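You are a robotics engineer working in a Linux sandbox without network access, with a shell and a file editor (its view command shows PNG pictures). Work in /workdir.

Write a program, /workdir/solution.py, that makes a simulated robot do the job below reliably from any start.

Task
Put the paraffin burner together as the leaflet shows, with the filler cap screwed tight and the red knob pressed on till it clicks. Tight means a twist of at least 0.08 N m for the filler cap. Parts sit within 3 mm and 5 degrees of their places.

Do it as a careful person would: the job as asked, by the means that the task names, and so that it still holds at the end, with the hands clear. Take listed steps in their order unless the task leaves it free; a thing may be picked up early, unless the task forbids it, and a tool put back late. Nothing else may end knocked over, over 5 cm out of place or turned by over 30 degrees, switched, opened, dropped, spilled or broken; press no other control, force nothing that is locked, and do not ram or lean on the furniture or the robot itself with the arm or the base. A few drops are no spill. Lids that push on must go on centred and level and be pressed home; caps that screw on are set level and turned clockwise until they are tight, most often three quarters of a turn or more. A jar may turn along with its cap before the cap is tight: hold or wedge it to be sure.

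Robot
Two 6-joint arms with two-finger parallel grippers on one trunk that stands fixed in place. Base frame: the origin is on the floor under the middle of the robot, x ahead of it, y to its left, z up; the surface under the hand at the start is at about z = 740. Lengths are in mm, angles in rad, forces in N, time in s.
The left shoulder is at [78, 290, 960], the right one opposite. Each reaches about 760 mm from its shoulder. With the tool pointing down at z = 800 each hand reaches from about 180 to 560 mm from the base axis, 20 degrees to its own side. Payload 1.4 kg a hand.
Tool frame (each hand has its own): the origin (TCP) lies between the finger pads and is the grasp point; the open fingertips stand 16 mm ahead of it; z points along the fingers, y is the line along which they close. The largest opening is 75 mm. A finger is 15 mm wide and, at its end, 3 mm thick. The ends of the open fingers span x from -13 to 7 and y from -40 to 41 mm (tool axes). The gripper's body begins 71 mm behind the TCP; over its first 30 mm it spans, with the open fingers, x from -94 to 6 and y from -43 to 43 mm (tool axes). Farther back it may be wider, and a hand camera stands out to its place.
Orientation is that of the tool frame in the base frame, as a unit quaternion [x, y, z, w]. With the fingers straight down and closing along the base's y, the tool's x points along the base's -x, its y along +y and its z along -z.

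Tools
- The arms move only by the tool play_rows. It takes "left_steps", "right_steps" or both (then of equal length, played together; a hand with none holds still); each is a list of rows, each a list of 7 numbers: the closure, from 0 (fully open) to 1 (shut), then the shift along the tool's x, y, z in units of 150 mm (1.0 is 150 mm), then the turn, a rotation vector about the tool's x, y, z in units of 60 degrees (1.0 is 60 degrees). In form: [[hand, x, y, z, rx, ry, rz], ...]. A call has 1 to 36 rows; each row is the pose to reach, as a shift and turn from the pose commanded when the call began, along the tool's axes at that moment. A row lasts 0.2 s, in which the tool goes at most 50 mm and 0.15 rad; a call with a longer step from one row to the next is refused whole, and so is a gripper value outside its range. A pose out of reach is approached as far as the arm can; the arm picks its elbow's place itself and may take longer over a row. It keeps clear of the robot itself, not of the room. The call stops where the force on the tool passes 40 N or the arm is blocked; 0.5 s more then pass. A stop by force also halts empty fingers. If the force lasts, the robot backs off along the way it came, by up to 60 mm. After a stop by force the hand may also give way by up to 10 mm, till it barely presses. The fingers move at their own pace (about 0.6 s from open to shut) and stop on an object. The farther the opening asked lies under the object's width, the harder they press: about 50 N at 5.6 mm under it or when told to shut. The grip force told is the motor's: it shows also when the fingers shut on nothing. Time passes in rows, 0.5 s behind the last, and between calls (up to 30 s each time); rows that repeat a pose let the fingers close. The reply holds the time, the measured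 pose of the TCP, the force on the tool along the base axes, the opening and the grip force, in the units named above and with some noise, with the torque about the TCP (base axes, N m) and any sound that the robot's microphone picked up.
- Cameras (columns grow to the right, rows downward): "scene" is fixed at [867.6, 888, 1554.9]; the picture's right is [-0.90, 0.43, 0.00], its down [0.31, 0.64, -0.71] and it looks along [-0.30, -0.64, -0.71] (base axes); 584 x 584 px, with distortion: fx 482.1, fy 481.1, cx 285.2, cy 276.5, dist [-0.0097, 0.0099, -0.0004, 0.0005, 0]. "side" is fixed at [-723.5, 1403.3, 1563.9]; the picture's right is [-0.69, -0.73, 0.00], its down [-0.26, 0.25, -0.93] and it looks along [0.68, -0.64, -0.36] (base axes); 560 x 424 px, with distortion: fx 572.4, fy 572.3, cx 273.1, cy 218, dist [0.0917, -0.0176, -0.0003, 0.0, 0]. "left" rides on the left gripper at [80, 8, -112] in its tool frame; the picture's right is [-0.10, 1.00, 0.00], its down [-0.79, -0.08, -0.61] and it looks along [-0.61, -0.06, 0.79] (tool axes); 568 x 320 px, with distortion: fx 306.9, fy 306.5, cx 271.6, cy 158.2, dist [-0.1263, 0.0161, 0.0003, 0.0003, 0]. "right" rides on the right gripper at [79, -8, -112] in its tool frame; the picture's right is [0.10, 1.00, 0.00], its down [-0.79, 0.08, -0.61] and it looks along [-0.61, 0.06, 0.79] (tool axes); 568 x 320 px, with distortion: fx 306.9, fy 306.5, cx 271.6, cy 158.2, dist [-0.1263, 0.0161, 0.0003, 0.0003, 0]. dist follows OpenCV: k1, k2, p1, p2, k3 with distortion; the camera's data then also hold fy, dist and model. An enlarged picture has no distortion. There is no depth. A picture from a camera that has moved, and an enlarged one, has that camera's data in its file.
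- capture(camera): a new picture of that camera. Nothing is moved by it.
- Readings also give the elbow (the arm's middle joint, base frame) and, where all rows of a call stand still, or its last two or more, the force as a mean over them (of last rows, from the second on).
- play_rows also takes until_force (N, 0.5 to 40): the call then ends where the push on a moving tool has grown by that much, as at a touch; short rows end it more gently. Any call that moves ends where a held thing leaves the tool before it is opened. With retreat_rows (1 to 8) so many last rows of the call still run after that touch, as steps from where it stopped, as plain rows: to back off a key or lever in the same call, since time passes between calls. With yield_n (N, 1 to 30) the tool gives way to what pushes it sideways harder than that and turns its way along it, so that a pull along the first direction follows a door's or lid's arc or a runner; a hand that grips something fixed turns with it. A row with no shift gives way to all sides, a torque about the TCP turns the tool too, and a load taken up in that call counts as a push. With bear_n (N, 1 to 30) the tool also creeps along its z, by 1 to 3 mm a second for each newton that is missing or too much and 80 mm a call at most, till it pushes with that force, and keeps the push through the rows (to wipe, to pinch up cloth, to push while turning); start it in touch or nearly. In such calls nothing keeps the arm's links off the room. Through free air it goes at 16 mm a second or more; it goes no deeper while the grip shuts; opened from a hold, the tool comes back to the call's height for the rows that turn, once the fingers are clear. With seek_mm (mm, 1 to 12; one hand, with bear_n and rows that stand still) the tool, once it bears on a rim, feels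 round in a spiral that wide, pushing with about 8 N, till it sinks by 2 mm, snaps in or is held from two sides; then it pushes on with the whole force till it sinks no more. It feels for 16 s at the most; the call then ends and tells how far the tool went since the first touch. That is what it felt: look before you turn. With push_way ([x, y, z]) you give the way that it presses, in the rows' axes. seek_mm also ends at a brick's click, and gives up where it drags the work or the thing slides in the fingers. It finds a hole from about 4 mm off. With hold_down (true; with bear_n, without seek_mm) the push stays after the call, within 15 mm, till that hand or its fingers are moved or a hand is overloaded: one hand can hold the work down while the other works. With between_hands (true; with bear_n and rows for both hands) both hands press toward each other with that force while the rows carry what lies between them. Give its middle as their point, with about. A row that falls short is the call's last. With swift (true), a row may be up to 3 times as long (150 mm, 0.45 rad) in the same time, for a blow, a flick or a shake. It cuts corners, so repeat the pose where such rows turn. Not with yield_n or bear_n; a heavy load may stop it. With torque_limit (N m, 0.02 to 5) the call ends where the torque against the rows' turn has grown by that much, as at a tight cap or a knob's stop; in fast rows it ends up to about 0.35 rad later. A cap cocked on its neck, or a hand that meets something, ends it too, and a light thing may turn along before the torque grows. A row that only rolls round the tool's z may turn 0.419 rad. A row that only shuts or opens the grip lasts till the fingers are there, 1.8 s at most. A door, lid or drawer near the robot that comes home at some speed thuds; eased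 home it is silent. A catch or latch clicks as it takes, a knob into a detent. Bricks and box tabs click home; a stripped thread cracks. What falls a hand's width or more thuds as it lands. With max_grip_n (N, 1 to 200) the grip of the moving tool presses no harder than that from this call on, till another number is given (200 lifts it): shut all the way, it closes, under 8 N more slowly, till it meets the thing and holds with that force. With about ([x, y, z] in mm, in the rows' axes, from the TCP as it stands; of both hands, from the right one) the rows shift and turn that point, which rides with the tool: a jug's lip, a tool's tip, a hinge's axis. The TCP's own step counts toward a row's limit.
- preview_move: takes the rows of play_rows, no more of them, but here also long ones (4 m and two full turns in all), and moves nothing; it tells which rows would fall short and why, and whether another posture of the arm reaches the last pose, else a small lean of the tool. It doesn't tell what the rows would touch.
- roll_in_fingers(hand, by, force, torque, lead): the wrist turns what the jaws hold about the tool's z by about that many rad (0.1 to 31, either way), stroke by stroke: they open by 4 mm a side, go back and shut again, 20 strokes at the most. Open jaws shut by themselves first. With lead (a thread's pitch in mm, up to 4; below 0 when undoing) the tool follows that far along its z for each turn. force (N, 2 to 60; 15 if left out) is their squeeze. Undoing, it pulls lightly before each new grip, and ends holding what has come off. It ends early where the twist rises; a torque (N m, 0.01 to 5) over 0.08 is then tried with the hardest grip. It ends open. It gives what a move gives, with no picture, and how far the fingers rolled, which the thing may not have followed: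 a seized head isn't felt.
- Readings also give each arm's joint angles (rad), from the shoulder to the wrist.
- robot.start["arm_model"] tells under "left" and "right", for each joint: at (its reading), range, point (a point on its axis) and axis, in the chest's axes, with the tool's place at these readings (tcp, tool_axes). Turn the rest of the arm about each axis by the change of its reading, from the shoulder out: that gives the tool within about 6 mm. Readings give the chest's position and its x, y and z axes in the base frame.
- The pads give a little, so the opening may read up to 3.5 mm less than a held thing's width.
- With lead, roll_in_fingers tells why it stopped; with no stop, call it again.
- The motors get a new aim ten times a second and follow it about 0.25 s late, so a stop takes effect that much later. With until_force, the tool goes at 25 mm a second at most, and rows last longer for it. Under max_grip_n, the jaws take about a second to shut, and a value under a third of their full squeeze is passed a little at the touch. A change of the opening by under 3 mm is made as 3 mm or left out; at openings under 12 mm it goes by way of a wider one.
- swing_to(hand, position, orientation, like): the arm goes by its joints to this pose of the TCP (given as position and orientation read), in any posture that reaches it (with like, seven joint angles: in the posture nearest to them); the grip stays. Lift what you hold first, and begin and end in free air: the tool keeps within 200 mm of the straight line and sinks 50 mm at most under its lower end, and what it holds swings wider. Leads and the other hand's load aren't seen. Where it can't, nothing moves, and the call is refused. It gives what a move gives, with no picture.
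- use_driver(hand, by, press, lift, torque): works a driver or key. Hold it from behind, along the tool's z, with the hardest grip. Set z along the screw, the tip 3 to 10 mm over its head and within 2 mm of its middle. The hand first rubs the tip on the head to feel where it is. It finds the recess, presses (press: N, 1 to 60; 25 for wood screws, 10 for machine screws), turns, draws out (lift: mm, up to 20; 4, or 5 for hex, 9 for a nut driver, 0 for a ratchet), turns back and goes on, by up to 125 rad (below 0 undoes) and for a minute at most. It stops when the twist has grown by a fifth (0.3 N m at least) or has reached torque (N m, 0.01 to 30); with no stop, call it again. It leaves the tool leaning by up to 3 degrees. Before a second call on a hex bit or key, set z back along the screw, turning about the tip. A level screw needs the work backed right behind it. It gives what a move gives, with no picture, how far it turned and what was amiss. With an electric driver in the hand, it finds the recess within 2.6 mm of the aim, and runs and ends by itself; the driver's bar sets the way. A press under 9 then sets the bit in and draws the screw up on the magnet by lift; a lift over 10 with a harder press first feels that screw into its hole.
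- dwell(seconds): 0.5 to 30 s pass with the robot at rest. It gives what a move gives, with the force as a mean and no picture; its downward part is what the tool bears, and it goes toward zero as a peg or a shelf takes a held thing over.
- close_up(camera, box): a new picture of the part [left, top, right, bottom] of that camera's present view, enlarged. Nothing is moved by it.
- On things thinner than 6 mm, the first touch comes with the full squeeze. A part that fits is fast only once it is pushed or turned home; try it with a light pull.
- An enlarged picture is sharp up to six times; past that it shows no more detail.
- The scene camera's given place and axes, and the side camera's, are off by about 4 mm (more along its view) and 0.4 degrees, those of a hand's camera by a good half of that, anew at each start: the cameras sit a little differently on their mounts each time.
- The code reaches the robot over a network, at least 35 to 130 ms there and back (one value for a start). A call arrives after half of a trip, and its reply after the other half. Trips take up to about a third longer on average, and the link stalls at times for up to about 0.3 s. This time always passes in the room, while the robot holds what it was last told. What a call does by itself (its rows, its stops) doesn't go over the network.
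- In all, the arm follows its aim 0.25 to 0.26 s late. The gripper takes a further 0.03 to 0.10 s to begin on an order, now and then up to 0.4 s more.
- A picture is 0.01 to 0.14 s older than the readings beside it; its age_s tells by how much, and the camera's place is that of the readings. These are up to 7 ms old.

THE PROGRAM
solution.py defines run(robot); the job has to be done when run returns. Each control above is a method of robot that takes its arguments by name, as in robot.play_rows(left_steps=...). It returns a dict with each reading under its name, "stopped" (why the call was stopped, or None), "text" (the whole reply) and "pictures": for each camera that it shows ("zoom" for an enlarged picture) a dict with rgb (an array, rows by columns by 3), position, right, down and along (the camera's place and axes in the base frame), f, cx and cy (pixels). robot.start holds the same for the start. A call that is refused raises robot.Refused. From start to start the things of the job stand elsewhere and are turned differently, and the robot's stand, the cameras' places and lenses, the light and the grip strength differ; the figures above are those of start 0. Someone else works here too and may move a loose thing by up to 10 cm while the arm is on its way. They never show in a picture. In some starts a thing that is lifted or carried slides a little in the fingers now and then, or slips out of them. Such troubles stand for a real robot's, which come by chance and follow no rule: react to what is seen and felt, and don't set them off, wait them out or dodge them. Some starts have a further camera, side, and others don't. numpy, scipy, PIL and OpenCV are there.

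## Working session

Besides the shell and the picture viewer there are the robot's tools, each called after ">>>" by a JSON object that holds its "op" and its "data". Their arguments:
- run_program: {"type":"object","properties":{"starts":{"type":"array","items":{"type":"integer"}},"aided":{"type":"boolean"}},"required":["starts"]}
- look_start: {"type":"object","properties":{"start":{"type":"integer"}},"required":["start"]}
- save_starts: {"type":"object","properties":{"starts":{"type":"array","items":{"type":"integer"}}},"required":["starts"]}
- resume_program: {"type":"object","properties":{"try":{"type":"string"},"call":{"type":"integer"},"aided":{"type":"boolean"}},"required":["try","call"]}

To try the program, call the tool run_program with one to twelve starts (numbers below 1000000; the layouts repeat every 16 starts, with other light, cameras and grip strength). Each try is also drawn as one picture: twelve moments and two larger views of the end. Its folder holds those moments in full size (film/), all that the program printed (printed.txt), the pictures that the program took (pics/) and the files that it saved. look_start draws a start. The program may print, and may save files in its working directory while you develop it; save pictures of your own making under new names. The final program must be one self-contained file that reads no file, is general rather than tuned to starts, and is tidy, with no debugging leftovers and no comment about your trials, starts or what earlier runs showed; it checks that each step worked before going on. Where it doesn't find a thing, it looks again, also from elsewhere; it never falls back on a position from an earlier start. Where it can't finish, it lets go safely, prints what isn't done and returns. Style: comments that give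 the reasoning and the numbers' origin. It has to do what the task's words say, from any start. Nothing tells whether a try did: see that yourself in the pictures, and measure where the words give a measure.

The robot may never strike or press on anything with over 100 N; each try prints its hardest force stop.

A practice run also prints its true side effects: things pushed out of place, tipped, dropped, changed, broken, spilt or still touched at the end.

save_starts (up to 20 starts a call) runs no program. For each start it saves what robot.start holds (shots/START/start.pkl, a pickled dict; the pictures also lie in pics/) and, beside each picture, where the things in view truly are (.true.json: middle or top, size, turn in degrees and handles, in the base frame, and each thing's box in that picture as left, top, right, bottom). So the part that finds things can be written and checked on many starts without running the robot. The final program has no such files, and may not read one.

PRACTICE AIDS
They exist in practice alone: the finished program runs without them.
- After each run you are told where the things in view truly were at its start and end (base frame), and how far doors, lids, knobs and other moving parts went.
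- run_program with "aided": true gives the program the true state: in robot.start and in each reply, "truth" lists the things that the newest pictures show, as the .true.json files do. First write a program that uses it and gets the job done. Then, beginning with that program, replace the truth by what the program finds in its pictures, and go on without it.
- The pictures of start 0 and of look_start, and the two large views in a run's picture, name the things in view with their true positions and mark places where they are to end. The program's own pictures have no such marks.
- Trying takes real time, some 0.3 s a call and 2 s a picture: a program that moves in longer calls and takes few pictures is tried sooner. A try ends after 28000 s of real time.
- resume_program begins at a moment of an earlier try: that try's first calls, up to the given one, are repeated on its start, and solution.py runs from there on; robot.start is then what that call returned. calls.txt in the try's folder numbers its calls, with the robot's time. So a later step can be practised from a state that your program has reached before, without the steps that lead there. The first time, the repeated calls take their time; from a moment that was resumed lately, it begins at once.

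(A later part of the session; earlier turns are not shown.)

```bash
cd /workdir && wc -l src/*.py exp/dbg.py && cat src/a_kin.py src/b_vis.py
```

```text
   128 src/a_kin.py
   362 src/b_vis.py
    64 src/c_parts.py
    83 src/d_cal.py
   230 src/e_arm.py
   226 src/f_room.py
   255 src/g_eyes.py
   256 src/h_hands.py
   264 src/i_job.py
    55 exp/dbg.py
  1923 total
import copy

import cv2
import numpy as np
from scipy.sparse.csgraph import dijkstra
from scipy.spatial import ConvexHull
from scipy.spatial.distance import cdist
from scipy.spatial.transform import Rotation

TABLE = 740.0
UP = np.array([0.0, 0.0, 1.0])


class Trouble(Exception):
    """A step didn't work out; the text says why."""


# ---------------------------------------------------------------- geometry

def unit(v):
    v = np.asarray(v, float)
    return v / np.linalg.norm(v, axis=-1, keepdims=True)


def rot(v):
    return cv2.Rodrigues(np.asarray(v, float).reshape(3, 1))[0]


def rotvec(R):
    return Rotation.from_matrix(R).as_rotvec()


def pose(p=(0, 0, 0), R=None):
    T = np.eye(4)
    T[:3, 3] = p
    if R is not None:
        T[:3, :3] = R
    return T


def inv(T):
    return pose(-T[:3, :3].T @ T[:3, 3], T[:3, :3].T)


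def apply(T, points):
    return np.asarray(points, float) @ T[:3, :3].T + T[:3, 3]


def yawed(angle):
    return rot([0, 0, angle])


def heading_of(v):
    return np.arctan2(v[1], v[0])


def wrap(angle, period=2 * np.pi):
    return (angle + period / 2) % period - period / 2


def tool_axes(heading, pitch):
    """Fingers closing level, leaning out by pitch toward heading; the camera is on the near side."""
    return yawed(heading) @ rot([0, np.pi - pitch, 0])


def pitch_of(T):
    return np.arctan2(-T[2, 0], -T[2, 2])


def facing(T):
    """The heading that a tool leans toward."""
    return heading_of(T[:, 1]) - np.pi / 2


def raised(T, height):
    return pose(UP * height) @ T


# Link lengths, from robot.start["arm_model"] turned back to zero readings.
SHOULDER_Z, SHOULDER_OUT = 960.0, 20.0
UPPER_ARM, FOREARM, FOREARM_BEND = 264.0, np.hypot(245.0, 60.0), np.arctan2(60.0, 245.0)
WRIST_LINK, HAND_LENGTH, HAND_OFFSET = 74.0, 166.3, 44.0
LIMITS = np.array([[-2.583, 3.019], [-1.536, 2.059], [0.035, 3.054], [-1.536, 1.536], [0.035, 3.107], [-2.059, 2.059]])


class Chain:
    """Kinematics of one arm; side is +1 for the left and -1 for the right."""

    def __init__(self, side):
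        self.side = side
        self.base = np.array([60.0, 300.0 * side, SHOULDER_Z])
        self.flange = np.array([[1.0, 0, 0], [0, 0, -side], [0, side, 0]])

    def frames(self, q):
        """Tool pose, and a point and the axis of each joint."""
        s = self.side
        steps = [((0, 0, 0), (0, 0, -s)), ((SHOULDER_OUT, 0, 0), (0, 1, 0)), ((0, 0, UPPER_ARM), (0, 1, 0)),
                 ((-60.0, 0, 245.0), (0, 1, 0)), ((0, 0, WRIST_LINK), (-s, 0, 0)), ((0, 0, 0), (0, 1, 0))]
        p, R, points, axes = self.base, np.eye(3), [], []
        for (offset, axis), angle in zip(steps, q):
            p = p + R @ offset
            points.append(p)
            axes.append(R @ axis)
            R = R @ rot(np.multiply(axis, angle))
        R = R @ self.flange
        return pose(p + R @ [HAND_OFFSET, 0, HAND_LENGTH], R), np.array(points), np.array(axes)

    def tool(self, q):
        return self.frames(q)[0]

    def joints(self, T):
        """Elbow-up joint angles for a tool pose, or None when the arm is too short."""
        s, R = self.side, T[:3, :3]
        w = T[:3, 3] - R @ [HAND_OFFSET, 0, HAND_LENGTH] - self.base
        heading = heading_of(w)
        R = yawed(-heading) @ R
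        q5 = np.arccos(np.clip(-s * R[1, 2], -1, 1))
        lean = np.arctan2(R[0, 2], R[2, 2]) % (2 * np.pi)
        rest = rot([s * q5, 0, 0]) @ rot([0, -lean, 0]) @ R @ self.flange.T
        out = np.hypot(w[0], w[1]) - SHOULDER_OUT - WRIST_LINK * np.sin(lean)
        up = w[2] - WRIST_LINK * np.cos(lean)
        c = (out ** 2 + up ** 2 - UPPER_ARM ** 2 - FOREARM ** 2) / (2 * UPPER_ARM * FOREARM)
        if abs(c) > 1:
            return None
        bend = np.arccos(c)
        q2 = np.arctan2(out, up) - np.arctan2(FOREARM * np.sin(bend), UPPER_ARM + FOREARM * c)
        q3 = bend + FOREARM_BEND
        return np.array([-s * heading, q2, q3, wrap(lean - q2 - q3), q5, np.arctan2(rest[0, 2], rest[0, 0])])


# ---------------------------------------------------------------- shapes

class Shape:
    """A rigid set of turned bodies and blocks, with just enough to predict its edges and to keep clear of it."""

    def __init__(self, rings=(), circles=(), walls=(), lines=(), solids=()):
        self.rings = np.reshape(rings, (-1, 6))       # x, y, inner r, outer r, z0, z1: what hides things
        self.circles = np.reshape(circles, (-1, 4))   # x, y, z, r: creases that show as edges
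        self.walls = np.reshape(walls, (-1, 5))       # x, y, r, z0, z1: cylinders that show an outline
        self.lines = np.reshape(lines, (-1, 6))       # both ends of a straight crease
        self.solids = np.reshape(solids, (-1, 7))     # middle, half sides and rounding of upright boxes

    def __add__(self, other):
        return Shape(*(np.vstack(pair) for pair in zip(vars(self).values(), vars(other).values())))

    def at(self, x=0.0, y=0.0, z=0.0):
        return Shape(self.rings + [x, y, 0, 0, z, z], self.circles + [x, y, z, 0],
                     self.walls + [x, y, 0, z, z], self.lines + [x, y, z, x, y, z], self.solids + [x, y, z, 0, 0, 0, 0])

    def boxes(self):
        """The corners of a box round each solid."""
        signs = np.array([(x, y, z) for x in (-1, 1) for y in (-1, 1) for z in (-1, 1)])
        return self.solids[:, None, :3] + signs * (self.solids[:, 3:6] + self.solids[:, 6:] * [1, 1, 0])[:, None]

    def distance(self, points):
        """From each point to the nearest solid; negative inside."""
        d = np.abs(points[:, None] - self.solids[:, :3]) - self.solids[:, 3:6]
        out = np.hypot(np.maximum(d[..., 0], 0), np.maximum(d[..., 1], 0)) - self.solids[:, 6]
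        inside = np.minimum(np.maximum(out, d[..., 2]), 0)
        return (np.hypot(np.maximum(out, 0), np.maximum(d[..., 2], 0)) + inside).min(1)

    def hides(self, points, eye, shrink=0.25):
        """Which points lie behind one of the rings, seen from eye."""
        if not len(self.rings):
            return np.zeros(len(points), bool)
        x, y, inner, outer, z0, z1 = self.rings.T[:, :, None]
        d = eye - points
        dz = np.where(np.abs(d[:, 2]) < 1e-6, 1e-6, d[:, 2])
        ta, tb = (z0 + shrink - points[:, 2]) / dz, (z1 - shrink - points[:, 2]) / dz
        t0, t1 = np.maximum(np.minimum(ta, tb), 0), np.minimum(np.maximum(ta, tb), 1)
        px, py = points[:, 0] - x, points[:, 1] - y

        def radius(t):
            return np.hypot(px + t * d[:, 0], py + t * d[:, 1])
        nearest = np.clip(-(px * d[:, 0] + py * d[:, 1]) / (d[:, 0] ** 2 + d[:, 1] ** 2 + 1e-9), t0, t1)
        farthest = np.maximum(radius(t0), radius(t1))
        return ((t1 > t0) & (radius(nearest) < outer - shrink) & (farthest > inner + shrink)).any(0)

    def samples(self, eye, spacing):
        """Points along all edges, as seen from eye, and their tangents."""
        out = []
        for x, y, z, r in self.circles:
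            n = int(np.clip(6.3 * r / spacing, 12, 120))
            a = (np.arange(n) + 0.5) * 2 * np.pi / n
            c, s = np.cos(a), np.sin(a)
            out.append((np.c_[x + r * c, y + r * s, np.full(n, z)], np.c_[-s, c, 0 * a]))
        straight = list(self.lines)
        for x, y, r, z0, z1 in self.walls:
            toward, half = np.arctan2(eye[1] - y, eye[0] - x), np.arccos(min(r / np.hypot(eye[0] - x, eye[1] - y), 1))
            for a in (toward - half, toward + half):
                straight.append([x + r * np.cos(a), y + r * np.sin(a), z0, x + r * np.cos(a), y + r * np.sin(a), z1])
        for line in np.reshape(straight, (-1, 2, 3)):
            n = int(np.linalg.norm(line[1] - line[0]) / spacing) + 1
            t = (np.arange(n)[:, None] + 0.5) / n
            out.append((line[0] + t * (line[1] - line[0]), np.tile(unit(line[1] - line[0]), (n, 1))))
        return np.vstack([p for p, _ in out]), np.vstack([t for _, t in out])


def turned(levels, creases):
    """A turned body from its levels (z, bore radius, outer radius), foot first, and its creases (z, r)."""
    rings, walls, solids = [], [], []
    for (z0, in0, out0), (z1, in1, out1) in zip(levels, levels[1:]):
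        if z1 > z0:
            n = 1 if (in0, out0) == (in1, out1) else int(np.ceil((z1 - z0) / 2))
            for k in range(n):
                t = np.array([k, k + 1]) / n
                bore = max(in0 + t * (in1 - in0))
                rings.append([0, 0, bore or -1, min(out0 + t * (out1 - out0)), *(z0 + t * (z1 - z0))])
            if out0 == out1 and z1 - z0 > 3:
                walls.append([0, 0, out0, z0 + 0.5, z1 - 0.5])
            solids.append([0, 0, (z0 + z1) / 2, 0, 0, (z1 - z0) / 2, max(out0, out1)])
    return Shape(rings, [(0, 0, z, r) for z, r in creases], walls, solids=solids)


def block(low, high):
    return Shape(solids=np.r_[np.add(low, high) / 2, np.subtract(high, low) / 2, 0])


# ---------------------------------------------------------------- pictures

class View:
    """One picture with its camera; T is the camera's pose in the frame that things are sought in."""

    def __init__(self, picture, frame=np.eye(4)):
        axes = np.c_[picture["right"], picture["down"], picture["along"]]
        self.T = inv(frame) @ pose(picture["position"], Rotation.from_matrix(axes).as_matrix())
        self.f = np.array([picture["f"], picture.get("fy", picture["f"])])
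        self.c = np.array([picture["cx"], picture["cy"]])
        self.rgb = np.ascontiguousarray(picture["rgb"])
        if "dist" in picture:
            K = np.array([[self.f[0], 0, self.c[0]], [0, self.f[1], self.c[1]], [0, 0, 1]])
            self.rgb = cv2.undistort(self.rgb, K, np.asarray(picture["dist"], float))
        self.size = np.array(self.rgb.shape[1::-1])
        self.free = np.ones(self.rgb.shape[:2], np.uint8)
        self.hiders = {}
        self.cache = {}

    def project(self, points):
        """Pixels and depths of points given in the frame."""
        p = (np.asarray(points, float) - self.T[:3, 3]) @ self.T[:3, :3]
        return p[..., :2] / np.maximum(p[..., 2:], 1.0) * self.f + self.c, p[..., 2]

    def ray(self, uv):
        xy = (np.asarray(uv, float) - self.c) / self.f
        return unit(np.concatenate([xy, np.ones_like(xy[..., :1])], -1)) @ self.T[:3, :3].T

    def at_height(self, uv, z):
        d = self.ray(uv)
        return self.T[:3, 3] + d * ((z - self.T[2, 3]) / d[..., 2:])

    def sees(self, uv, border=2):
        ok = ((uv >= border) & (uv <= self.size - 1 - border)).all(-1)
        ij = np.clip(np.round(uv).astype(int), 0, self.size - 1)
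        return ok & (self.free[ij[..., 1], ij[..., 0]] > 0)

    def shows(self, point, beyond=0.0):
        """Whether a point is in the picture, or less than so many mm beyond its sides."""
        uv, depth = self.project(point)
        return depth > 60 and (np.abs(uv - self.size / 2) < self.size / 2 + beyond * self.f / depth).all()

    def unhidden(self, points):
        """Which points no known thing stands in front of."""
        keep = np.ones(len(points), bool)
        for thing, P in self.hiders.items():
            keep[keep] = ~thing.shape.hides(apply(inv(P), points[keep]), apply(inv(P), self.T[:3, 3]), -1.0)
        return keep

    def colours(self, points):
        """Logarithms of the colours at those points that show."""
        uv, depth = self.project(points)
        keep = self.sees(uv) & (depth > 20)
        if keep.any():
            keep[keep] = self.unhidden(points[keep])
        return np.log(self.rgb[tuple(uv[keep].round().astype(int).T[::-1])] + 10.0)

    def mask(self, corners, grow=0.0):
        """Leave out the part of the picture that a convex body covers, and grow mm more."""
        ahead = self.project(corners)[1] - 25
        cuts = [a + (b - a) * s / (s - t) for a, s in zip(corners, ahead) for b, t in zip(corners, ahead) if s > 0 > t]
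        if ahead.max() > 0:
            uv, depth = self.project(np.vstack([corners[ahead > 0]] + cuts))
            hull = cv2.convexHull(uv.astype(np.int32))
            cv2.fillConvexPoly(self.free, hull, 0)
            cv2.polylines(self.free, [hull], True, 0, int(np.clip(2 * grow * self.f[0] / depth.mean(), 1, 200)))

    def green(self):
        """The same view with only what is green in it: green is about 1.6 times red on the tank, 0.9 on the table."""
        view, image = copy.copy(self), np.log(cv2.GaussianBlur(self.rgb, (0, 0), 1.0) + 10.0)
        view.rgb, view.cache = 200 * np.clip((image[..., 1] - image[..., 0] - 0.1) / 0.15, 0, 1)[..., None] * np.ones(3), {}
        return view

    def slopes(self, shrink, blur):
        """Colour gradients at a reduced size, in units of the faintest step that stands out from the grain.

        They are taken of the logarithm, so that dim and bright light give the same contrast.
        """
        if (shrink, blur) not in self.cache:
            w, h = self.size // shrink
            image = np.log(self.rgb[:h * shrink, :w * shrink].astype(np.float32) + 30)
            image = cv2.GaussianBlur(cv2.resize(image, (w, h), interpolation=cv2.INTER_AREA), (0, 0), blur)
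            gx, gy = (cv2.Sobel(image, cv2.CV_32F, *d, scale=max(blur, 0.8) * 2.5 / 8) for d in ((1, 0), (0, 1)))
            faint = float(np.clip(3.5 * np.percentile(np.linalg.norm(gx, axis=2), 30), 0.025, 0.06))
            self.cache[shrink, blur] = gx / faint, gy / faint
        return self.cache[shrink, blur]

    def edge_maps(self, shrink):
        """Edge strength in eight directions, less what clutter gives in any direction; ninth, where the view is free."""
        if shrink not in self.cache:
            gx, gy = self.slopes(shrink, 0.4)
            free = cv2.resize(self.free, gx.shape[1::-1], interpolation=cv2.INTER_NEAREST)
            slope = [np.linalg.norm(gx * np.cos(a) + gy * np.sin(a), axis=2) for a in np.arange(8) * np.pi / 8]
            maps = [cv2.GaussianBlur(clarity(slope[k] / 1.5, slope[k - 4] / 1.5), (0, 0), 0.6) for k in range(8)]
            clutter = cv2.GaussianBlur(np.mean(maps, 0), (0, 0), 2.5)
            self.cache[shrink] = np.pad(np.array([(m - clutter) * free for m in maps] + [free]), ((0, 0), (1, 1), (1, 1)))
        return self.cache[shrink]

    def edges(self, shape, T, spacing, beyond=False):
        """A shape's edge points that show (or lie beyond the picture): in its frame, in pixels, and their normals."""
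        eye = apply(inv(T), self.T[:3, 3])
        points, tangents = shape.samples(eye, spacing)
        uv, depth = self.project(apply(T, points))
        keep = (self.sees(uv) | beyond) & (depth > 20)
        keep[keep] = ~shape.hides(points[keep], eye)
        keep[keep] = self.unhidden(apply(T, points[keep]))
        points, uv = points[keep], uv[keep]
        along = self.project(apply(T, points + 0.1 * tangents[keep]))[0] - uv
        return points, uv, unit(along[:, ::-1] * [1, -1] + 1e-12)


def clarity(across, along):
    """0 to 1: how clearly there is an edge in the expected direction, from the slopes across and along it."""
    step = np.maximum(across - 1.5 * along, 0)
    return step ** 2 / (step ** 2 + 1)


def find_edges(view, uv, normal, reach):
    """Offset of the nearest clear edge along each normal, within reach pixels, and its weight."""
    blur = 1.0 if reach < 5 else 1.5 if reach < 12 else 2.5
    step = blur / 2
    offsets = np.arange(-int(reach / step) - 1, int(reach / step) + 2) * step
    grid = uv[:, None] + offsets[None, :, None] * normal[:, None]
    # The mean of three places along the edge has less grain.
    beside = 2 * blur * normal[:, None, ::-1] * [1, -1]
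    gx, gy = (np.mean([cv2.remap(g, (grid + k * beside).astype(np.float32), None, cv2.INTER_CUBIC) for k in (-1, 0, 1)], 0)
              for g in view.slopes(1, blur))
    nx, ny = normal.T[:, :, None, None]
    across, along = np.linalg.norm(gx * nx + gy * ny, axis=2) * view.sees(grid, 1), np.linalg.norm(gx * ny - gy * nx, axis=2)
    left, mid, right = across[:, :-2], across[:, 1:-1], across[:, 2:]
    weight = clarity(mid, along[:, 1:-1]) * ((mid >= left) & (mid > right) & (left * right > 0))
    best = np.argmax(weight * np.exp(-2 * (offsets[1:-1] / reach) ** 2), 1)
    left, mid, right, weight = (a[np.arange(len(uv)), best] for a in (left, mid, right, weight))
    peak = np.clip(0.5 * (left - right) / np.minimum(left - 2 * mid + right, -1e-9), -1, 1)
    return offsets[1:-1][best] + step * peak, weight


def moved(T, twist):
    """T after a shift and a turn, both along its own axes."""
    return T @ pose(twist[:3], rot(twist[3:]))


def twist_between(A, B):
    D = inv(A) @ B
    return np.r_[D[:3, 3], rotvec(D[:3, :3])]


def spread(shift, tilt, spin, pivot=(0, 0, 0)):
    """Covariance of a pose from its doubts: in mm at the pivot, in degrees about level axes and about its own z."""
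    lever = np.eye(6)
    lever[:3, 3:] = np.cross(np.eye(3), pivot)
    doubts = np.r_[np.broadcast_to(shift, 3), np.radians(np.r_[np.broadcast_to(tilt, 2), spin])]
    return (lever * doubts ** 2) @ lever.T


class Fit:
    def __init__(self, T, support=0.0, count=0, cov=None):
        self.T, self.support, self.count, self.cov = T, support, count, cov


def refine(views, shape, T, expected, cov, reaches=(1.5, 1.0, 0.6, 0.6), spacing=2.0):
    """Pull the shape's edges onto the picture's, within a shrinking reach (mm); expected and cov are the prior."""
    prior = np.linalg.inv(cov)
    for reach in reaches:
        found = []
        for view in views:
            points, uv, normal = view.edges(shape, T, spacing)
            if len(points):
                depth = view.project(apply(T, points))[1]
                pixels = max(reach * view.f[0] / np.median(depth), 2.0)
                offset, weight = find_edges(view, uv, normal, pixels)
                found.append((view, points, uv + offset[:, None] * normal, normal, weight, pixels))
        if not found:
            return Fit(T)
        for _ in range(3):
            H, g, hits = prior.copy(), prior @ twist_between(T, expected), []
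            for view, points, target, normal, weight, pixels in found:
                uv, depth = view.project(apply(T, points))
                miss = ((target - uv) * normal).sum(1)
                n = normal * view.f / depth[:, None]
                pull = np.c_[n, -(n * (uv - view.c) / view.f).sum(1)] @ view.T[:3, :3].T @ T[:3, :3]
                J = np.c_[pull, np.cross(points, pull)]
                hits.append(weight / (1 + (miss / (0.4 * pixels)) ** 2) ** 2)
                w = hits[-1] / pixels ** 2
                H += J.T @ (J * w[:, None])
                g += J.T @ (w * miss)
            T = moved(T, np.linalg.solve(H, g))
    hits = np.concatenate(hits)
    return Fit(T, float(hits.mean()), len(hits), np.linalg.inv(H))


def scan(views, shape, T, shifts, grain):
    """For each shift of T, how well the shape's edges lie on those of the pictures, to within about grain mm."""
    total, seen, count = np.zeros(len(shifts)), np.zeros(len(shifts)), 1
    for view in views:
        points, _, normal = view.edges(shape, T, 3 * grain, beyond=True)
        if len(points):
            keep = np.linspace(0, len(points) - 1, min(len(points), 300)).astype(int)
            p = apply(inv(view.T) @ T, points[keep]).astype(np.float32)
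            shrink = max(1, int(round(grain * view.f[0] / np.median(p[:, 2]))))
            maps = view.edge_maps(shrink)
            x, y, z = p.T[:, None] + (shifts @ view.T[:3, :3]).astype(np.float32).T[:, :, None]
            u, v = (np.clip((a / np.maximum(z, 1) * float(f) + float(c + 0.5)) / shrink + 1, 0, n - 1).astype(np.int32)
                    for a, f, c, n in zip((x, y), view.f, view.c, maps.shape[:0:-1]))
            direction = np.round(heading_of(normal[keep].T) * 8 / np.pi).astype(int) % 8
            total += maps[direction, v, u].sum(1)
            seen += maps[8, v, u].sum(1)
            count = max(count, len(keep))
    return total / (seen + count)      # as if one more view had shown nothing: that tells against what is barely seen


def lattice(reach, grain):
    """Points grain apart in an ellipsoid with these half axes."""
    reach = np.broadcast_to(reach, 3)
    axes = [np.arange(-int(r / grain), int(r / grain) + 1) * grain for r in reach]
    points = np.stack(np.meshgrid(*axes), -1).reshape(-1, 3)
    return points[np.linalg.norm(points / np.maximum(reach, 1e-6), axis=1) < 1.15]


def peaks(scores, points, apart, count):
    """Indices of the best scores whose points are apart from each other."""
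    found, scores = [], scores.copy()
    while len(found) < count and scores.max() > 0:
        found.append(np.argmax(scores))
        scores[np.linalg.norm(points - points[found[-1]], axis=1) < apart] = 0
    return found


def locate(views, shape, T, reach, cov, variants=(np.eye(4),), grain=0.8, tries=3):
    """The best fit of a shape within reach mm (along its axes) of T, or of one of these variants of T."""
    shifts, found = lattice(reach, grain) @ T[:3, :3].T, []
    for V in variants:
        scores = scan(views, shape, T @ V, shifts, grain)
        found += [(scores[k], pose(shifts[k]) @ T @ V) for k in peaks(scores, shifts, 3 * grain, tries)]
    found.sort(key=lambda guess: -guess[0])
    reaches = [r for r in (6.0, 4.0, 2.5) if r <= 2 * grain] + [1.5, 1.0, 0.6, 0.6]
    fits = [refine(views, shape, G, T, cov, reaches) for _, G in found[:tries]]
    return max(fits, key=lambda fit: fit.support, default=Fit(T))


def tint(views, shape, T, floor):
    """A shape's colour against that of the table round it, as logarithms: brightness, red and blue less green."""
    circle = np.c_[np.cos(np.arange(16) * np.pi / 8), np.sin(np.arange(16) * np.pi / 8), np.zeros(16)]
    core = apply(T, np.vstack([[x, y, z] + circle * (max(inner, 0) + outer) / 2 for x, y, inner, outer, z0, z1 in shape.rings
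                               for z in np.linspace(z0, z1, int((z1 - z0) * outer / 150) + 3)[1:-1]]))
    middle = core.mean(0)
    table = [*middle[:2], floor] + circle * (1.5 * np.linalg.norm(core - middle, axis=1).max() + 15)
    pairs = [(view.colours(core), view.colours(table)) for view in views if view.shows(middle, 60)]
    colours = [np.median(own, 0) - np.median(ground, 0) for own, ground in pairs if len(own) > len(core) / 3 and len(ground) > 3]
    red, green, blue = np.median(colours, 0) if colours else np.full(3, np.nan)
    return np.array([(red + green + blue) / 3, red - green, blue - green])


def sweep(views, shape, centre, reach, grain, variants=(np.eye(4),)):
    """Poses that suit a shape on the level of centre and within reach mm of it, each after its score.

    A shape looks much the same anywhere in a tile of 30 grains, so its edges are worked out once for each tile.
    """
    shifts = np.stack(np.meshgrid(*[np.arange(-15, 16) * grain] * 2, [0]), -1).reshape(-1, 3)
    found = []
    for tile in centre + lattice([reach + 10, reach + 10, 0], 30 * grain):
        near = [view for view in views if view.shows(tile + 20 * UP, 23 * grain)]
        for V in variants if near else ():
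            scores = scan(near, shape, pose(tile) @ V, shifts, grain)
            found += [(scores[k], pose(tile + shifts[k]) @ V) for k in peaks(scores, shifts, 7 * grain, 2)]
    return found


def best_apart(found, apart, count):
    """The best of some scored poses that are apart from each other."""
    scores, places = np.array([0.0] + [s for s, _ in found]), np.array([np.zeros(3)] + [T[:3, 3] for _, T in found])
    return [found[k - 1] for k in peaks(scores, places, apart, count)]
```

```bash
cd /workdir && cat src/c_parts.py src/d_cal.py
```

```text
# ---------------------------------------------------------------- the burner
# All sizes were measured in enlarged pictures; z counts from each thing's foot.

def around(radius, degrees):
    return radius * np.array([np.cos(np.radians(degrees)), np.sin(np.radians(degrees))])


def tube(bore, radius, height):
    return turned([(0, bore, radius), (height, bore, radius)], [(0, radius), (height - 0.3, radius), (height, bore)])


def button(radius, height, chamfer):
    return turned([(0, 0, radius), (height - chamfer, 0, radius), (height, 0, radius - chamfer)],
                  [(0, radius), (height - chamfer, radius), (height, radius - chamfer)])


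def slab(x0, x1, y, z0, z1, degrees=0):
    """The top and upright edges of a block that spans x0 to x1 and -y to y, turned about z."""
    corners = apply(pose(R=yawed(np.radians(degrees))), [(x0, -y, z1), (x1, -y, z1), (x1, y, z1), (x0, y, z1)])
    return Shape(lines=[np.r_[a, b] for a, b in zip(corners, np.roll(corners, 1, 0))]
                 + [np.r_[a, a[:2], z0] for a in corners])


SOCKETS = [around(74.0, a) for a in (60, 180, 300)]
NECK, SPINDLE = around(62.0, 240), around(62.0, 0)
FINS = (0, 120, 240)
TANK_BODY = turned([(4, 0, 89.4), (44.8, 0, 89.4), (55, 0, 85.9)], [(44.8, 89.4), (55, 85.9)])
WICK_TUBE = turned([(55, 0, 15.1), (94, 0, 15.1), (95, 0, 11.3), (100.9, 0, 11.3), (103, 0, 9.6)],
                   [(55, 15.1), (93.8, 15.1), (100.9, 11.3), (103, 7.6)])
SOCKET = turned([(55, 6.8, 10.9), (77.4, 6.8, 10.9), (78.9, 8.1, 10.9)], [(55, 10.9), (78.9, 10.9), (77.4, 6.8)])
FILLER_NECK = turned([(55, 0, 12), (67.3, 0, 12), (69, 0, 10.3)], [(55, 12), (67.3, 12), (69.1, 8.8)]).at(*NECK)
KNOB_SPINDLE = turned([(55, 0, 8), (61, 0, 8), (61, 0, 3), (72.3, 0, 3)], [(55, 8), (61, 8), (71.8, 3)]).at(*SPINDLE)
TANK = sum((SOCKET.at(*s) for s in SOCKETS), TANK_BODY + WICK_TUBE + FILLER_NECK + KNOB_SPINDLE)

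# For a first, rough search: what is round, with the soft edge at the foot.
TANK_ROUGH = TANK_BODY + WICK_TUBE + Shape(circles=(0, 0, 3, 89.4))

KNOB, CAP = button(12.9, 19.0, 2.0), button(15.8, 18.2, 1.5)
WICK = turned([(0, 15.4, 19), (44, 15.4, 19)], [(0, 19), (22, 19), (43.8, 19), (43.8, 15.4)])
COLLAR = turned([(0, 19.5, 29.8), (22, 19.5, 29.8), (22, 19.5, 26.4), (27, 19.5, 26.4), (28, 19.5, 25.4),
                 (28, 19.5, 22.1), (35, 19.5, 22.1), (36, 19.5, 21.1)],
                [(0, 29.8), (22, 29.8), (22, 26.4), (27, 26.4), (28, 22.1), (35, 22.1), (36.2, 19.5)])
NARROW, WIDE, JACKET = tube(12.5, 14.7, 66.0), tube(23.4, 25.4, 80.4), tube(27.6, 29.8, 80.0)
SPREADER = turned([(0, 0, 9), (2, 0, 11.3), (10, 0, 11.3), (10, 0, 20), (12.1, 0, 20), (13, 0, 19), (13, 0, 7),
                   (26.5, 0, 7), (28, 0, 5.5)], [(10, 20), (12.1, 20), (13, 7), (26.5, 7)])
LEG = turned([(0, 0, 6.4), (125, 0, 6.4), (125, 0, 3.4), (135, 0, 3.4), (138, 0, 1.6)], [(125, 6.4), (125, 3.4), (137.5, 1.6)])
STAND = sum([turned([(0, 3.85, 11.3), (6.3, 3.85, 11.3)], [(6.3, 3.85), (6.3, 11.3)]).at(*s) for s in SOCKETS]
            + [turned([(0, a, b), (5.2, a, b)], [(0, a), (0, b), (5.2, a), (5.2, b)]) for a, b in ((46, 63.8), (84, 93.8))]
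            + [slab(36.3, 93.8, 2.65, 5.2, 24.8, a) for a in FINS],
            Shape(solids=[(*around(r, a), 15, 0, 0, 10, 2.65) for a in FINS for r in (39, 52, 65, 78, 91)]))
STAND_RINGS = Shape(STAND.rings[3:], STAND.circles[6:], solids=STAND.solids[3:5])
SLOTS = [np.array([x, 0, 10.0]) for x in (-50, 0, 50)]      # where the legs stand in their holder
HOLDER = (slab(-78, 78, 28, 0, 32) + Shape(lines=slab(-78, 78, 28, 0, 0).lines[:4]) + block((-78, -28, 0), (78, 28, 32))
          + Shape(rings=[(x, 0, -1, 28, 0, 32) for x in (-50, -25, 0, 25, 50)]))

# The leaflet leans back by 30 degrees on its prop.
PAGE = np.array([(-210, -96, 1), (210, -96, 1), (210, 57, 265), (-210, 57, 265)], float)
LEAFLET = sum((block((-210, -96 + 0.58 * z, 0), (210, 96, z + 15)) for z in range(0, 265, 15)),
              Shape(lines=np.c_[PAGE, np.roll(PAGE, 1, 0)]))
# In the base frame: the plate that the arms stand on, their feet and the pole between them.
TRUNK = block((-85, -432, 805), (165, 432, 860)) + Shape(solids=[(60, 300, 910, 0, 0, 50, 56), (60, -300, 910, 0, 0, 50, 56),
                                                                 (0, 0, 1200, 0, 0, 400, 25)])


# ---------------------------------------------------------------- calibration

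class Calibration:
    """What the readings don't know, by least squares over sightings of the tank from the hands.

    Unknowns: for each arm six joint offsets, the camera's seat and the base's seat (six each); the table's z; and
    x, y and turn of the tank for each place where it has stood.
    """
    PLAY = np.radians([0.16, 0.04, 0.04, 0.06, 0.06, 0.06])      # the gears' play, new at every pose
    # The task's figures: 2 to 6 degrees at the hand (mostly the wrist's), 2 mm and 0.2 degrees at the camera.
    ARM_DOUBT = np.r_[np.radians([0.8] * 3 + [2.5] * 3), [2.5] * 3, np.radians([0.2] * 3), [8] * 3, np.radians([0.5] * 3)]
    SURPRISE = 30.0       # a cost that six degrees of freedom all but never reach by chance

    def __init__(self):
        self.x = np.r_[np.zeros(36), TABLE]
        self.sightings, self.places, self.cost = [], [], 0.0      # places: which one each sighting shows; -1 if false

    @property
    def table(self):
        return self.x[36]

    def tank(self, place=None, x=None):
        x = self.x if x is None else x
        at = 37 + 3 * (max(self.places) if place is None else place)
        return pose(x[[at, at + 1, 36]], yawed(x[at + 2]))

    def count(self, arm):
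        return sum(s[0] is arm and place >= 0 for s, place in zip(self.sightings, self.places))

    def linearise(self, sighting, x):
        """The tank's pose by one sighting, how it changes with the arm's unknowns, and the sighting's weight."""
        arm, q, seen, cov = sighting
        own = x[arm.slots]
        base = arm.footing(own)
        tool, points, axes = arm.chain.frames(q + own[:6])
        camera = base @ tool @ moved(arm.given_mount, own[6:12])
        P = camera @ seen

        def carried(F):
            """P's twist when the frame F that it rides on is moved along its own axes."""
            R = P[:3, :3].T @ F[:3, :3]
            return np.block([[R, np.cross(R.T, -apply(inv(P), F[:3, 3])).T], [np.zeros((3, 3)), R]])
        joints = np.array([carried(base @ pose(p))[:, 3:] @ a for p, a in zip(points, axes)]).T
        play = joints * self.PLAY
        return P, np.c_[joints, carried(camera), carried(base @ pose(arm.chain.base))], \
            np.linalg.inv(play @ play.T + cov / 4 + spread(0.5, 0.03, 0.03))

    def solve(self, places, rounds):
        """Cost and unknowns if the sightings show these places."""
        x = np.r_[self.x[:37], np.zeros(3 * max(places) + 3)]
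        expected = np.r_[np.zeros(36), TABLE, np.zeros(len(x) - 37)]
        prior = np.r_[self.ARM_DOUBT, self.ARM_DOUBT, 3.0, np.full(len(x) - 37, 1e6)] ** -2.0
        used = [(sighting, place) for sighting, place in zip(self.sightings, places) if place >= 0]
        for sighting, place in used:
            P = self.linearise(sighting, x)[0]
            x[37 + 3 * place:40 + 3 * place] = P[0, 3], P[1, 3], heading_of(P[:, 0])
        for _ in range(rounds):
            H, g, cost = np.diag(prior), prior * (expected - x), prior @ (expected - x) ** 2
            for sighting, place in used:
                P, by_arm, W = self.linearise(sighting, x)
                miss, J = twist_between(P, self.tank(place, x)), np.zeros((6, len(x)))
                J[:, sighting[0].slots] = by_arm
                J[:3, [37 + 3 * place, 38 + 3 * place, 36]], J[3:, 39 + 3 * place] = -P[:3, :3].T, -P[2, :3]
                H, g, cost = H + J.T @ W @ J, g + J.T @ W @ miss, cost + miss @ W @ miss
            step = np.linalg.solve(H, g)
            x, cost = x + step, cost - step @ g
        return cost + self.SURPRISE * (0.6 * max(places) + places.count(-1)), x

    def update(self, arm, seen, cov):
        """Take in the tank's pose in the frame of an arm's camera; False if it can't be right."""
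        self.sightings.append((arm, arm.q, seen, cov))
        places = self.places + [max(self.places + [0])]
        if self.solve(places, 3)[0] > self.cost + 0.5 * self.SURPRISE:
            # The tank may have been moved before one of the last sightings, or one of them may be false.
            choices = [places]
            for k in range(len(places))[-8:]:
                choices.append(places[:k] + [max(places[:k] + [-1]) + 1] * (len(places) - k))
                choices.append(places[:k] + [-1] + places[k + 1:])
            places = min((c for c in choices if max(c) >= 0), key=lambda choice: self.solve(choice, 2)[0])
        self.places, (self.cost, self.x) = places, self.solve(places, 4)
        return places[-1] >= 0
```

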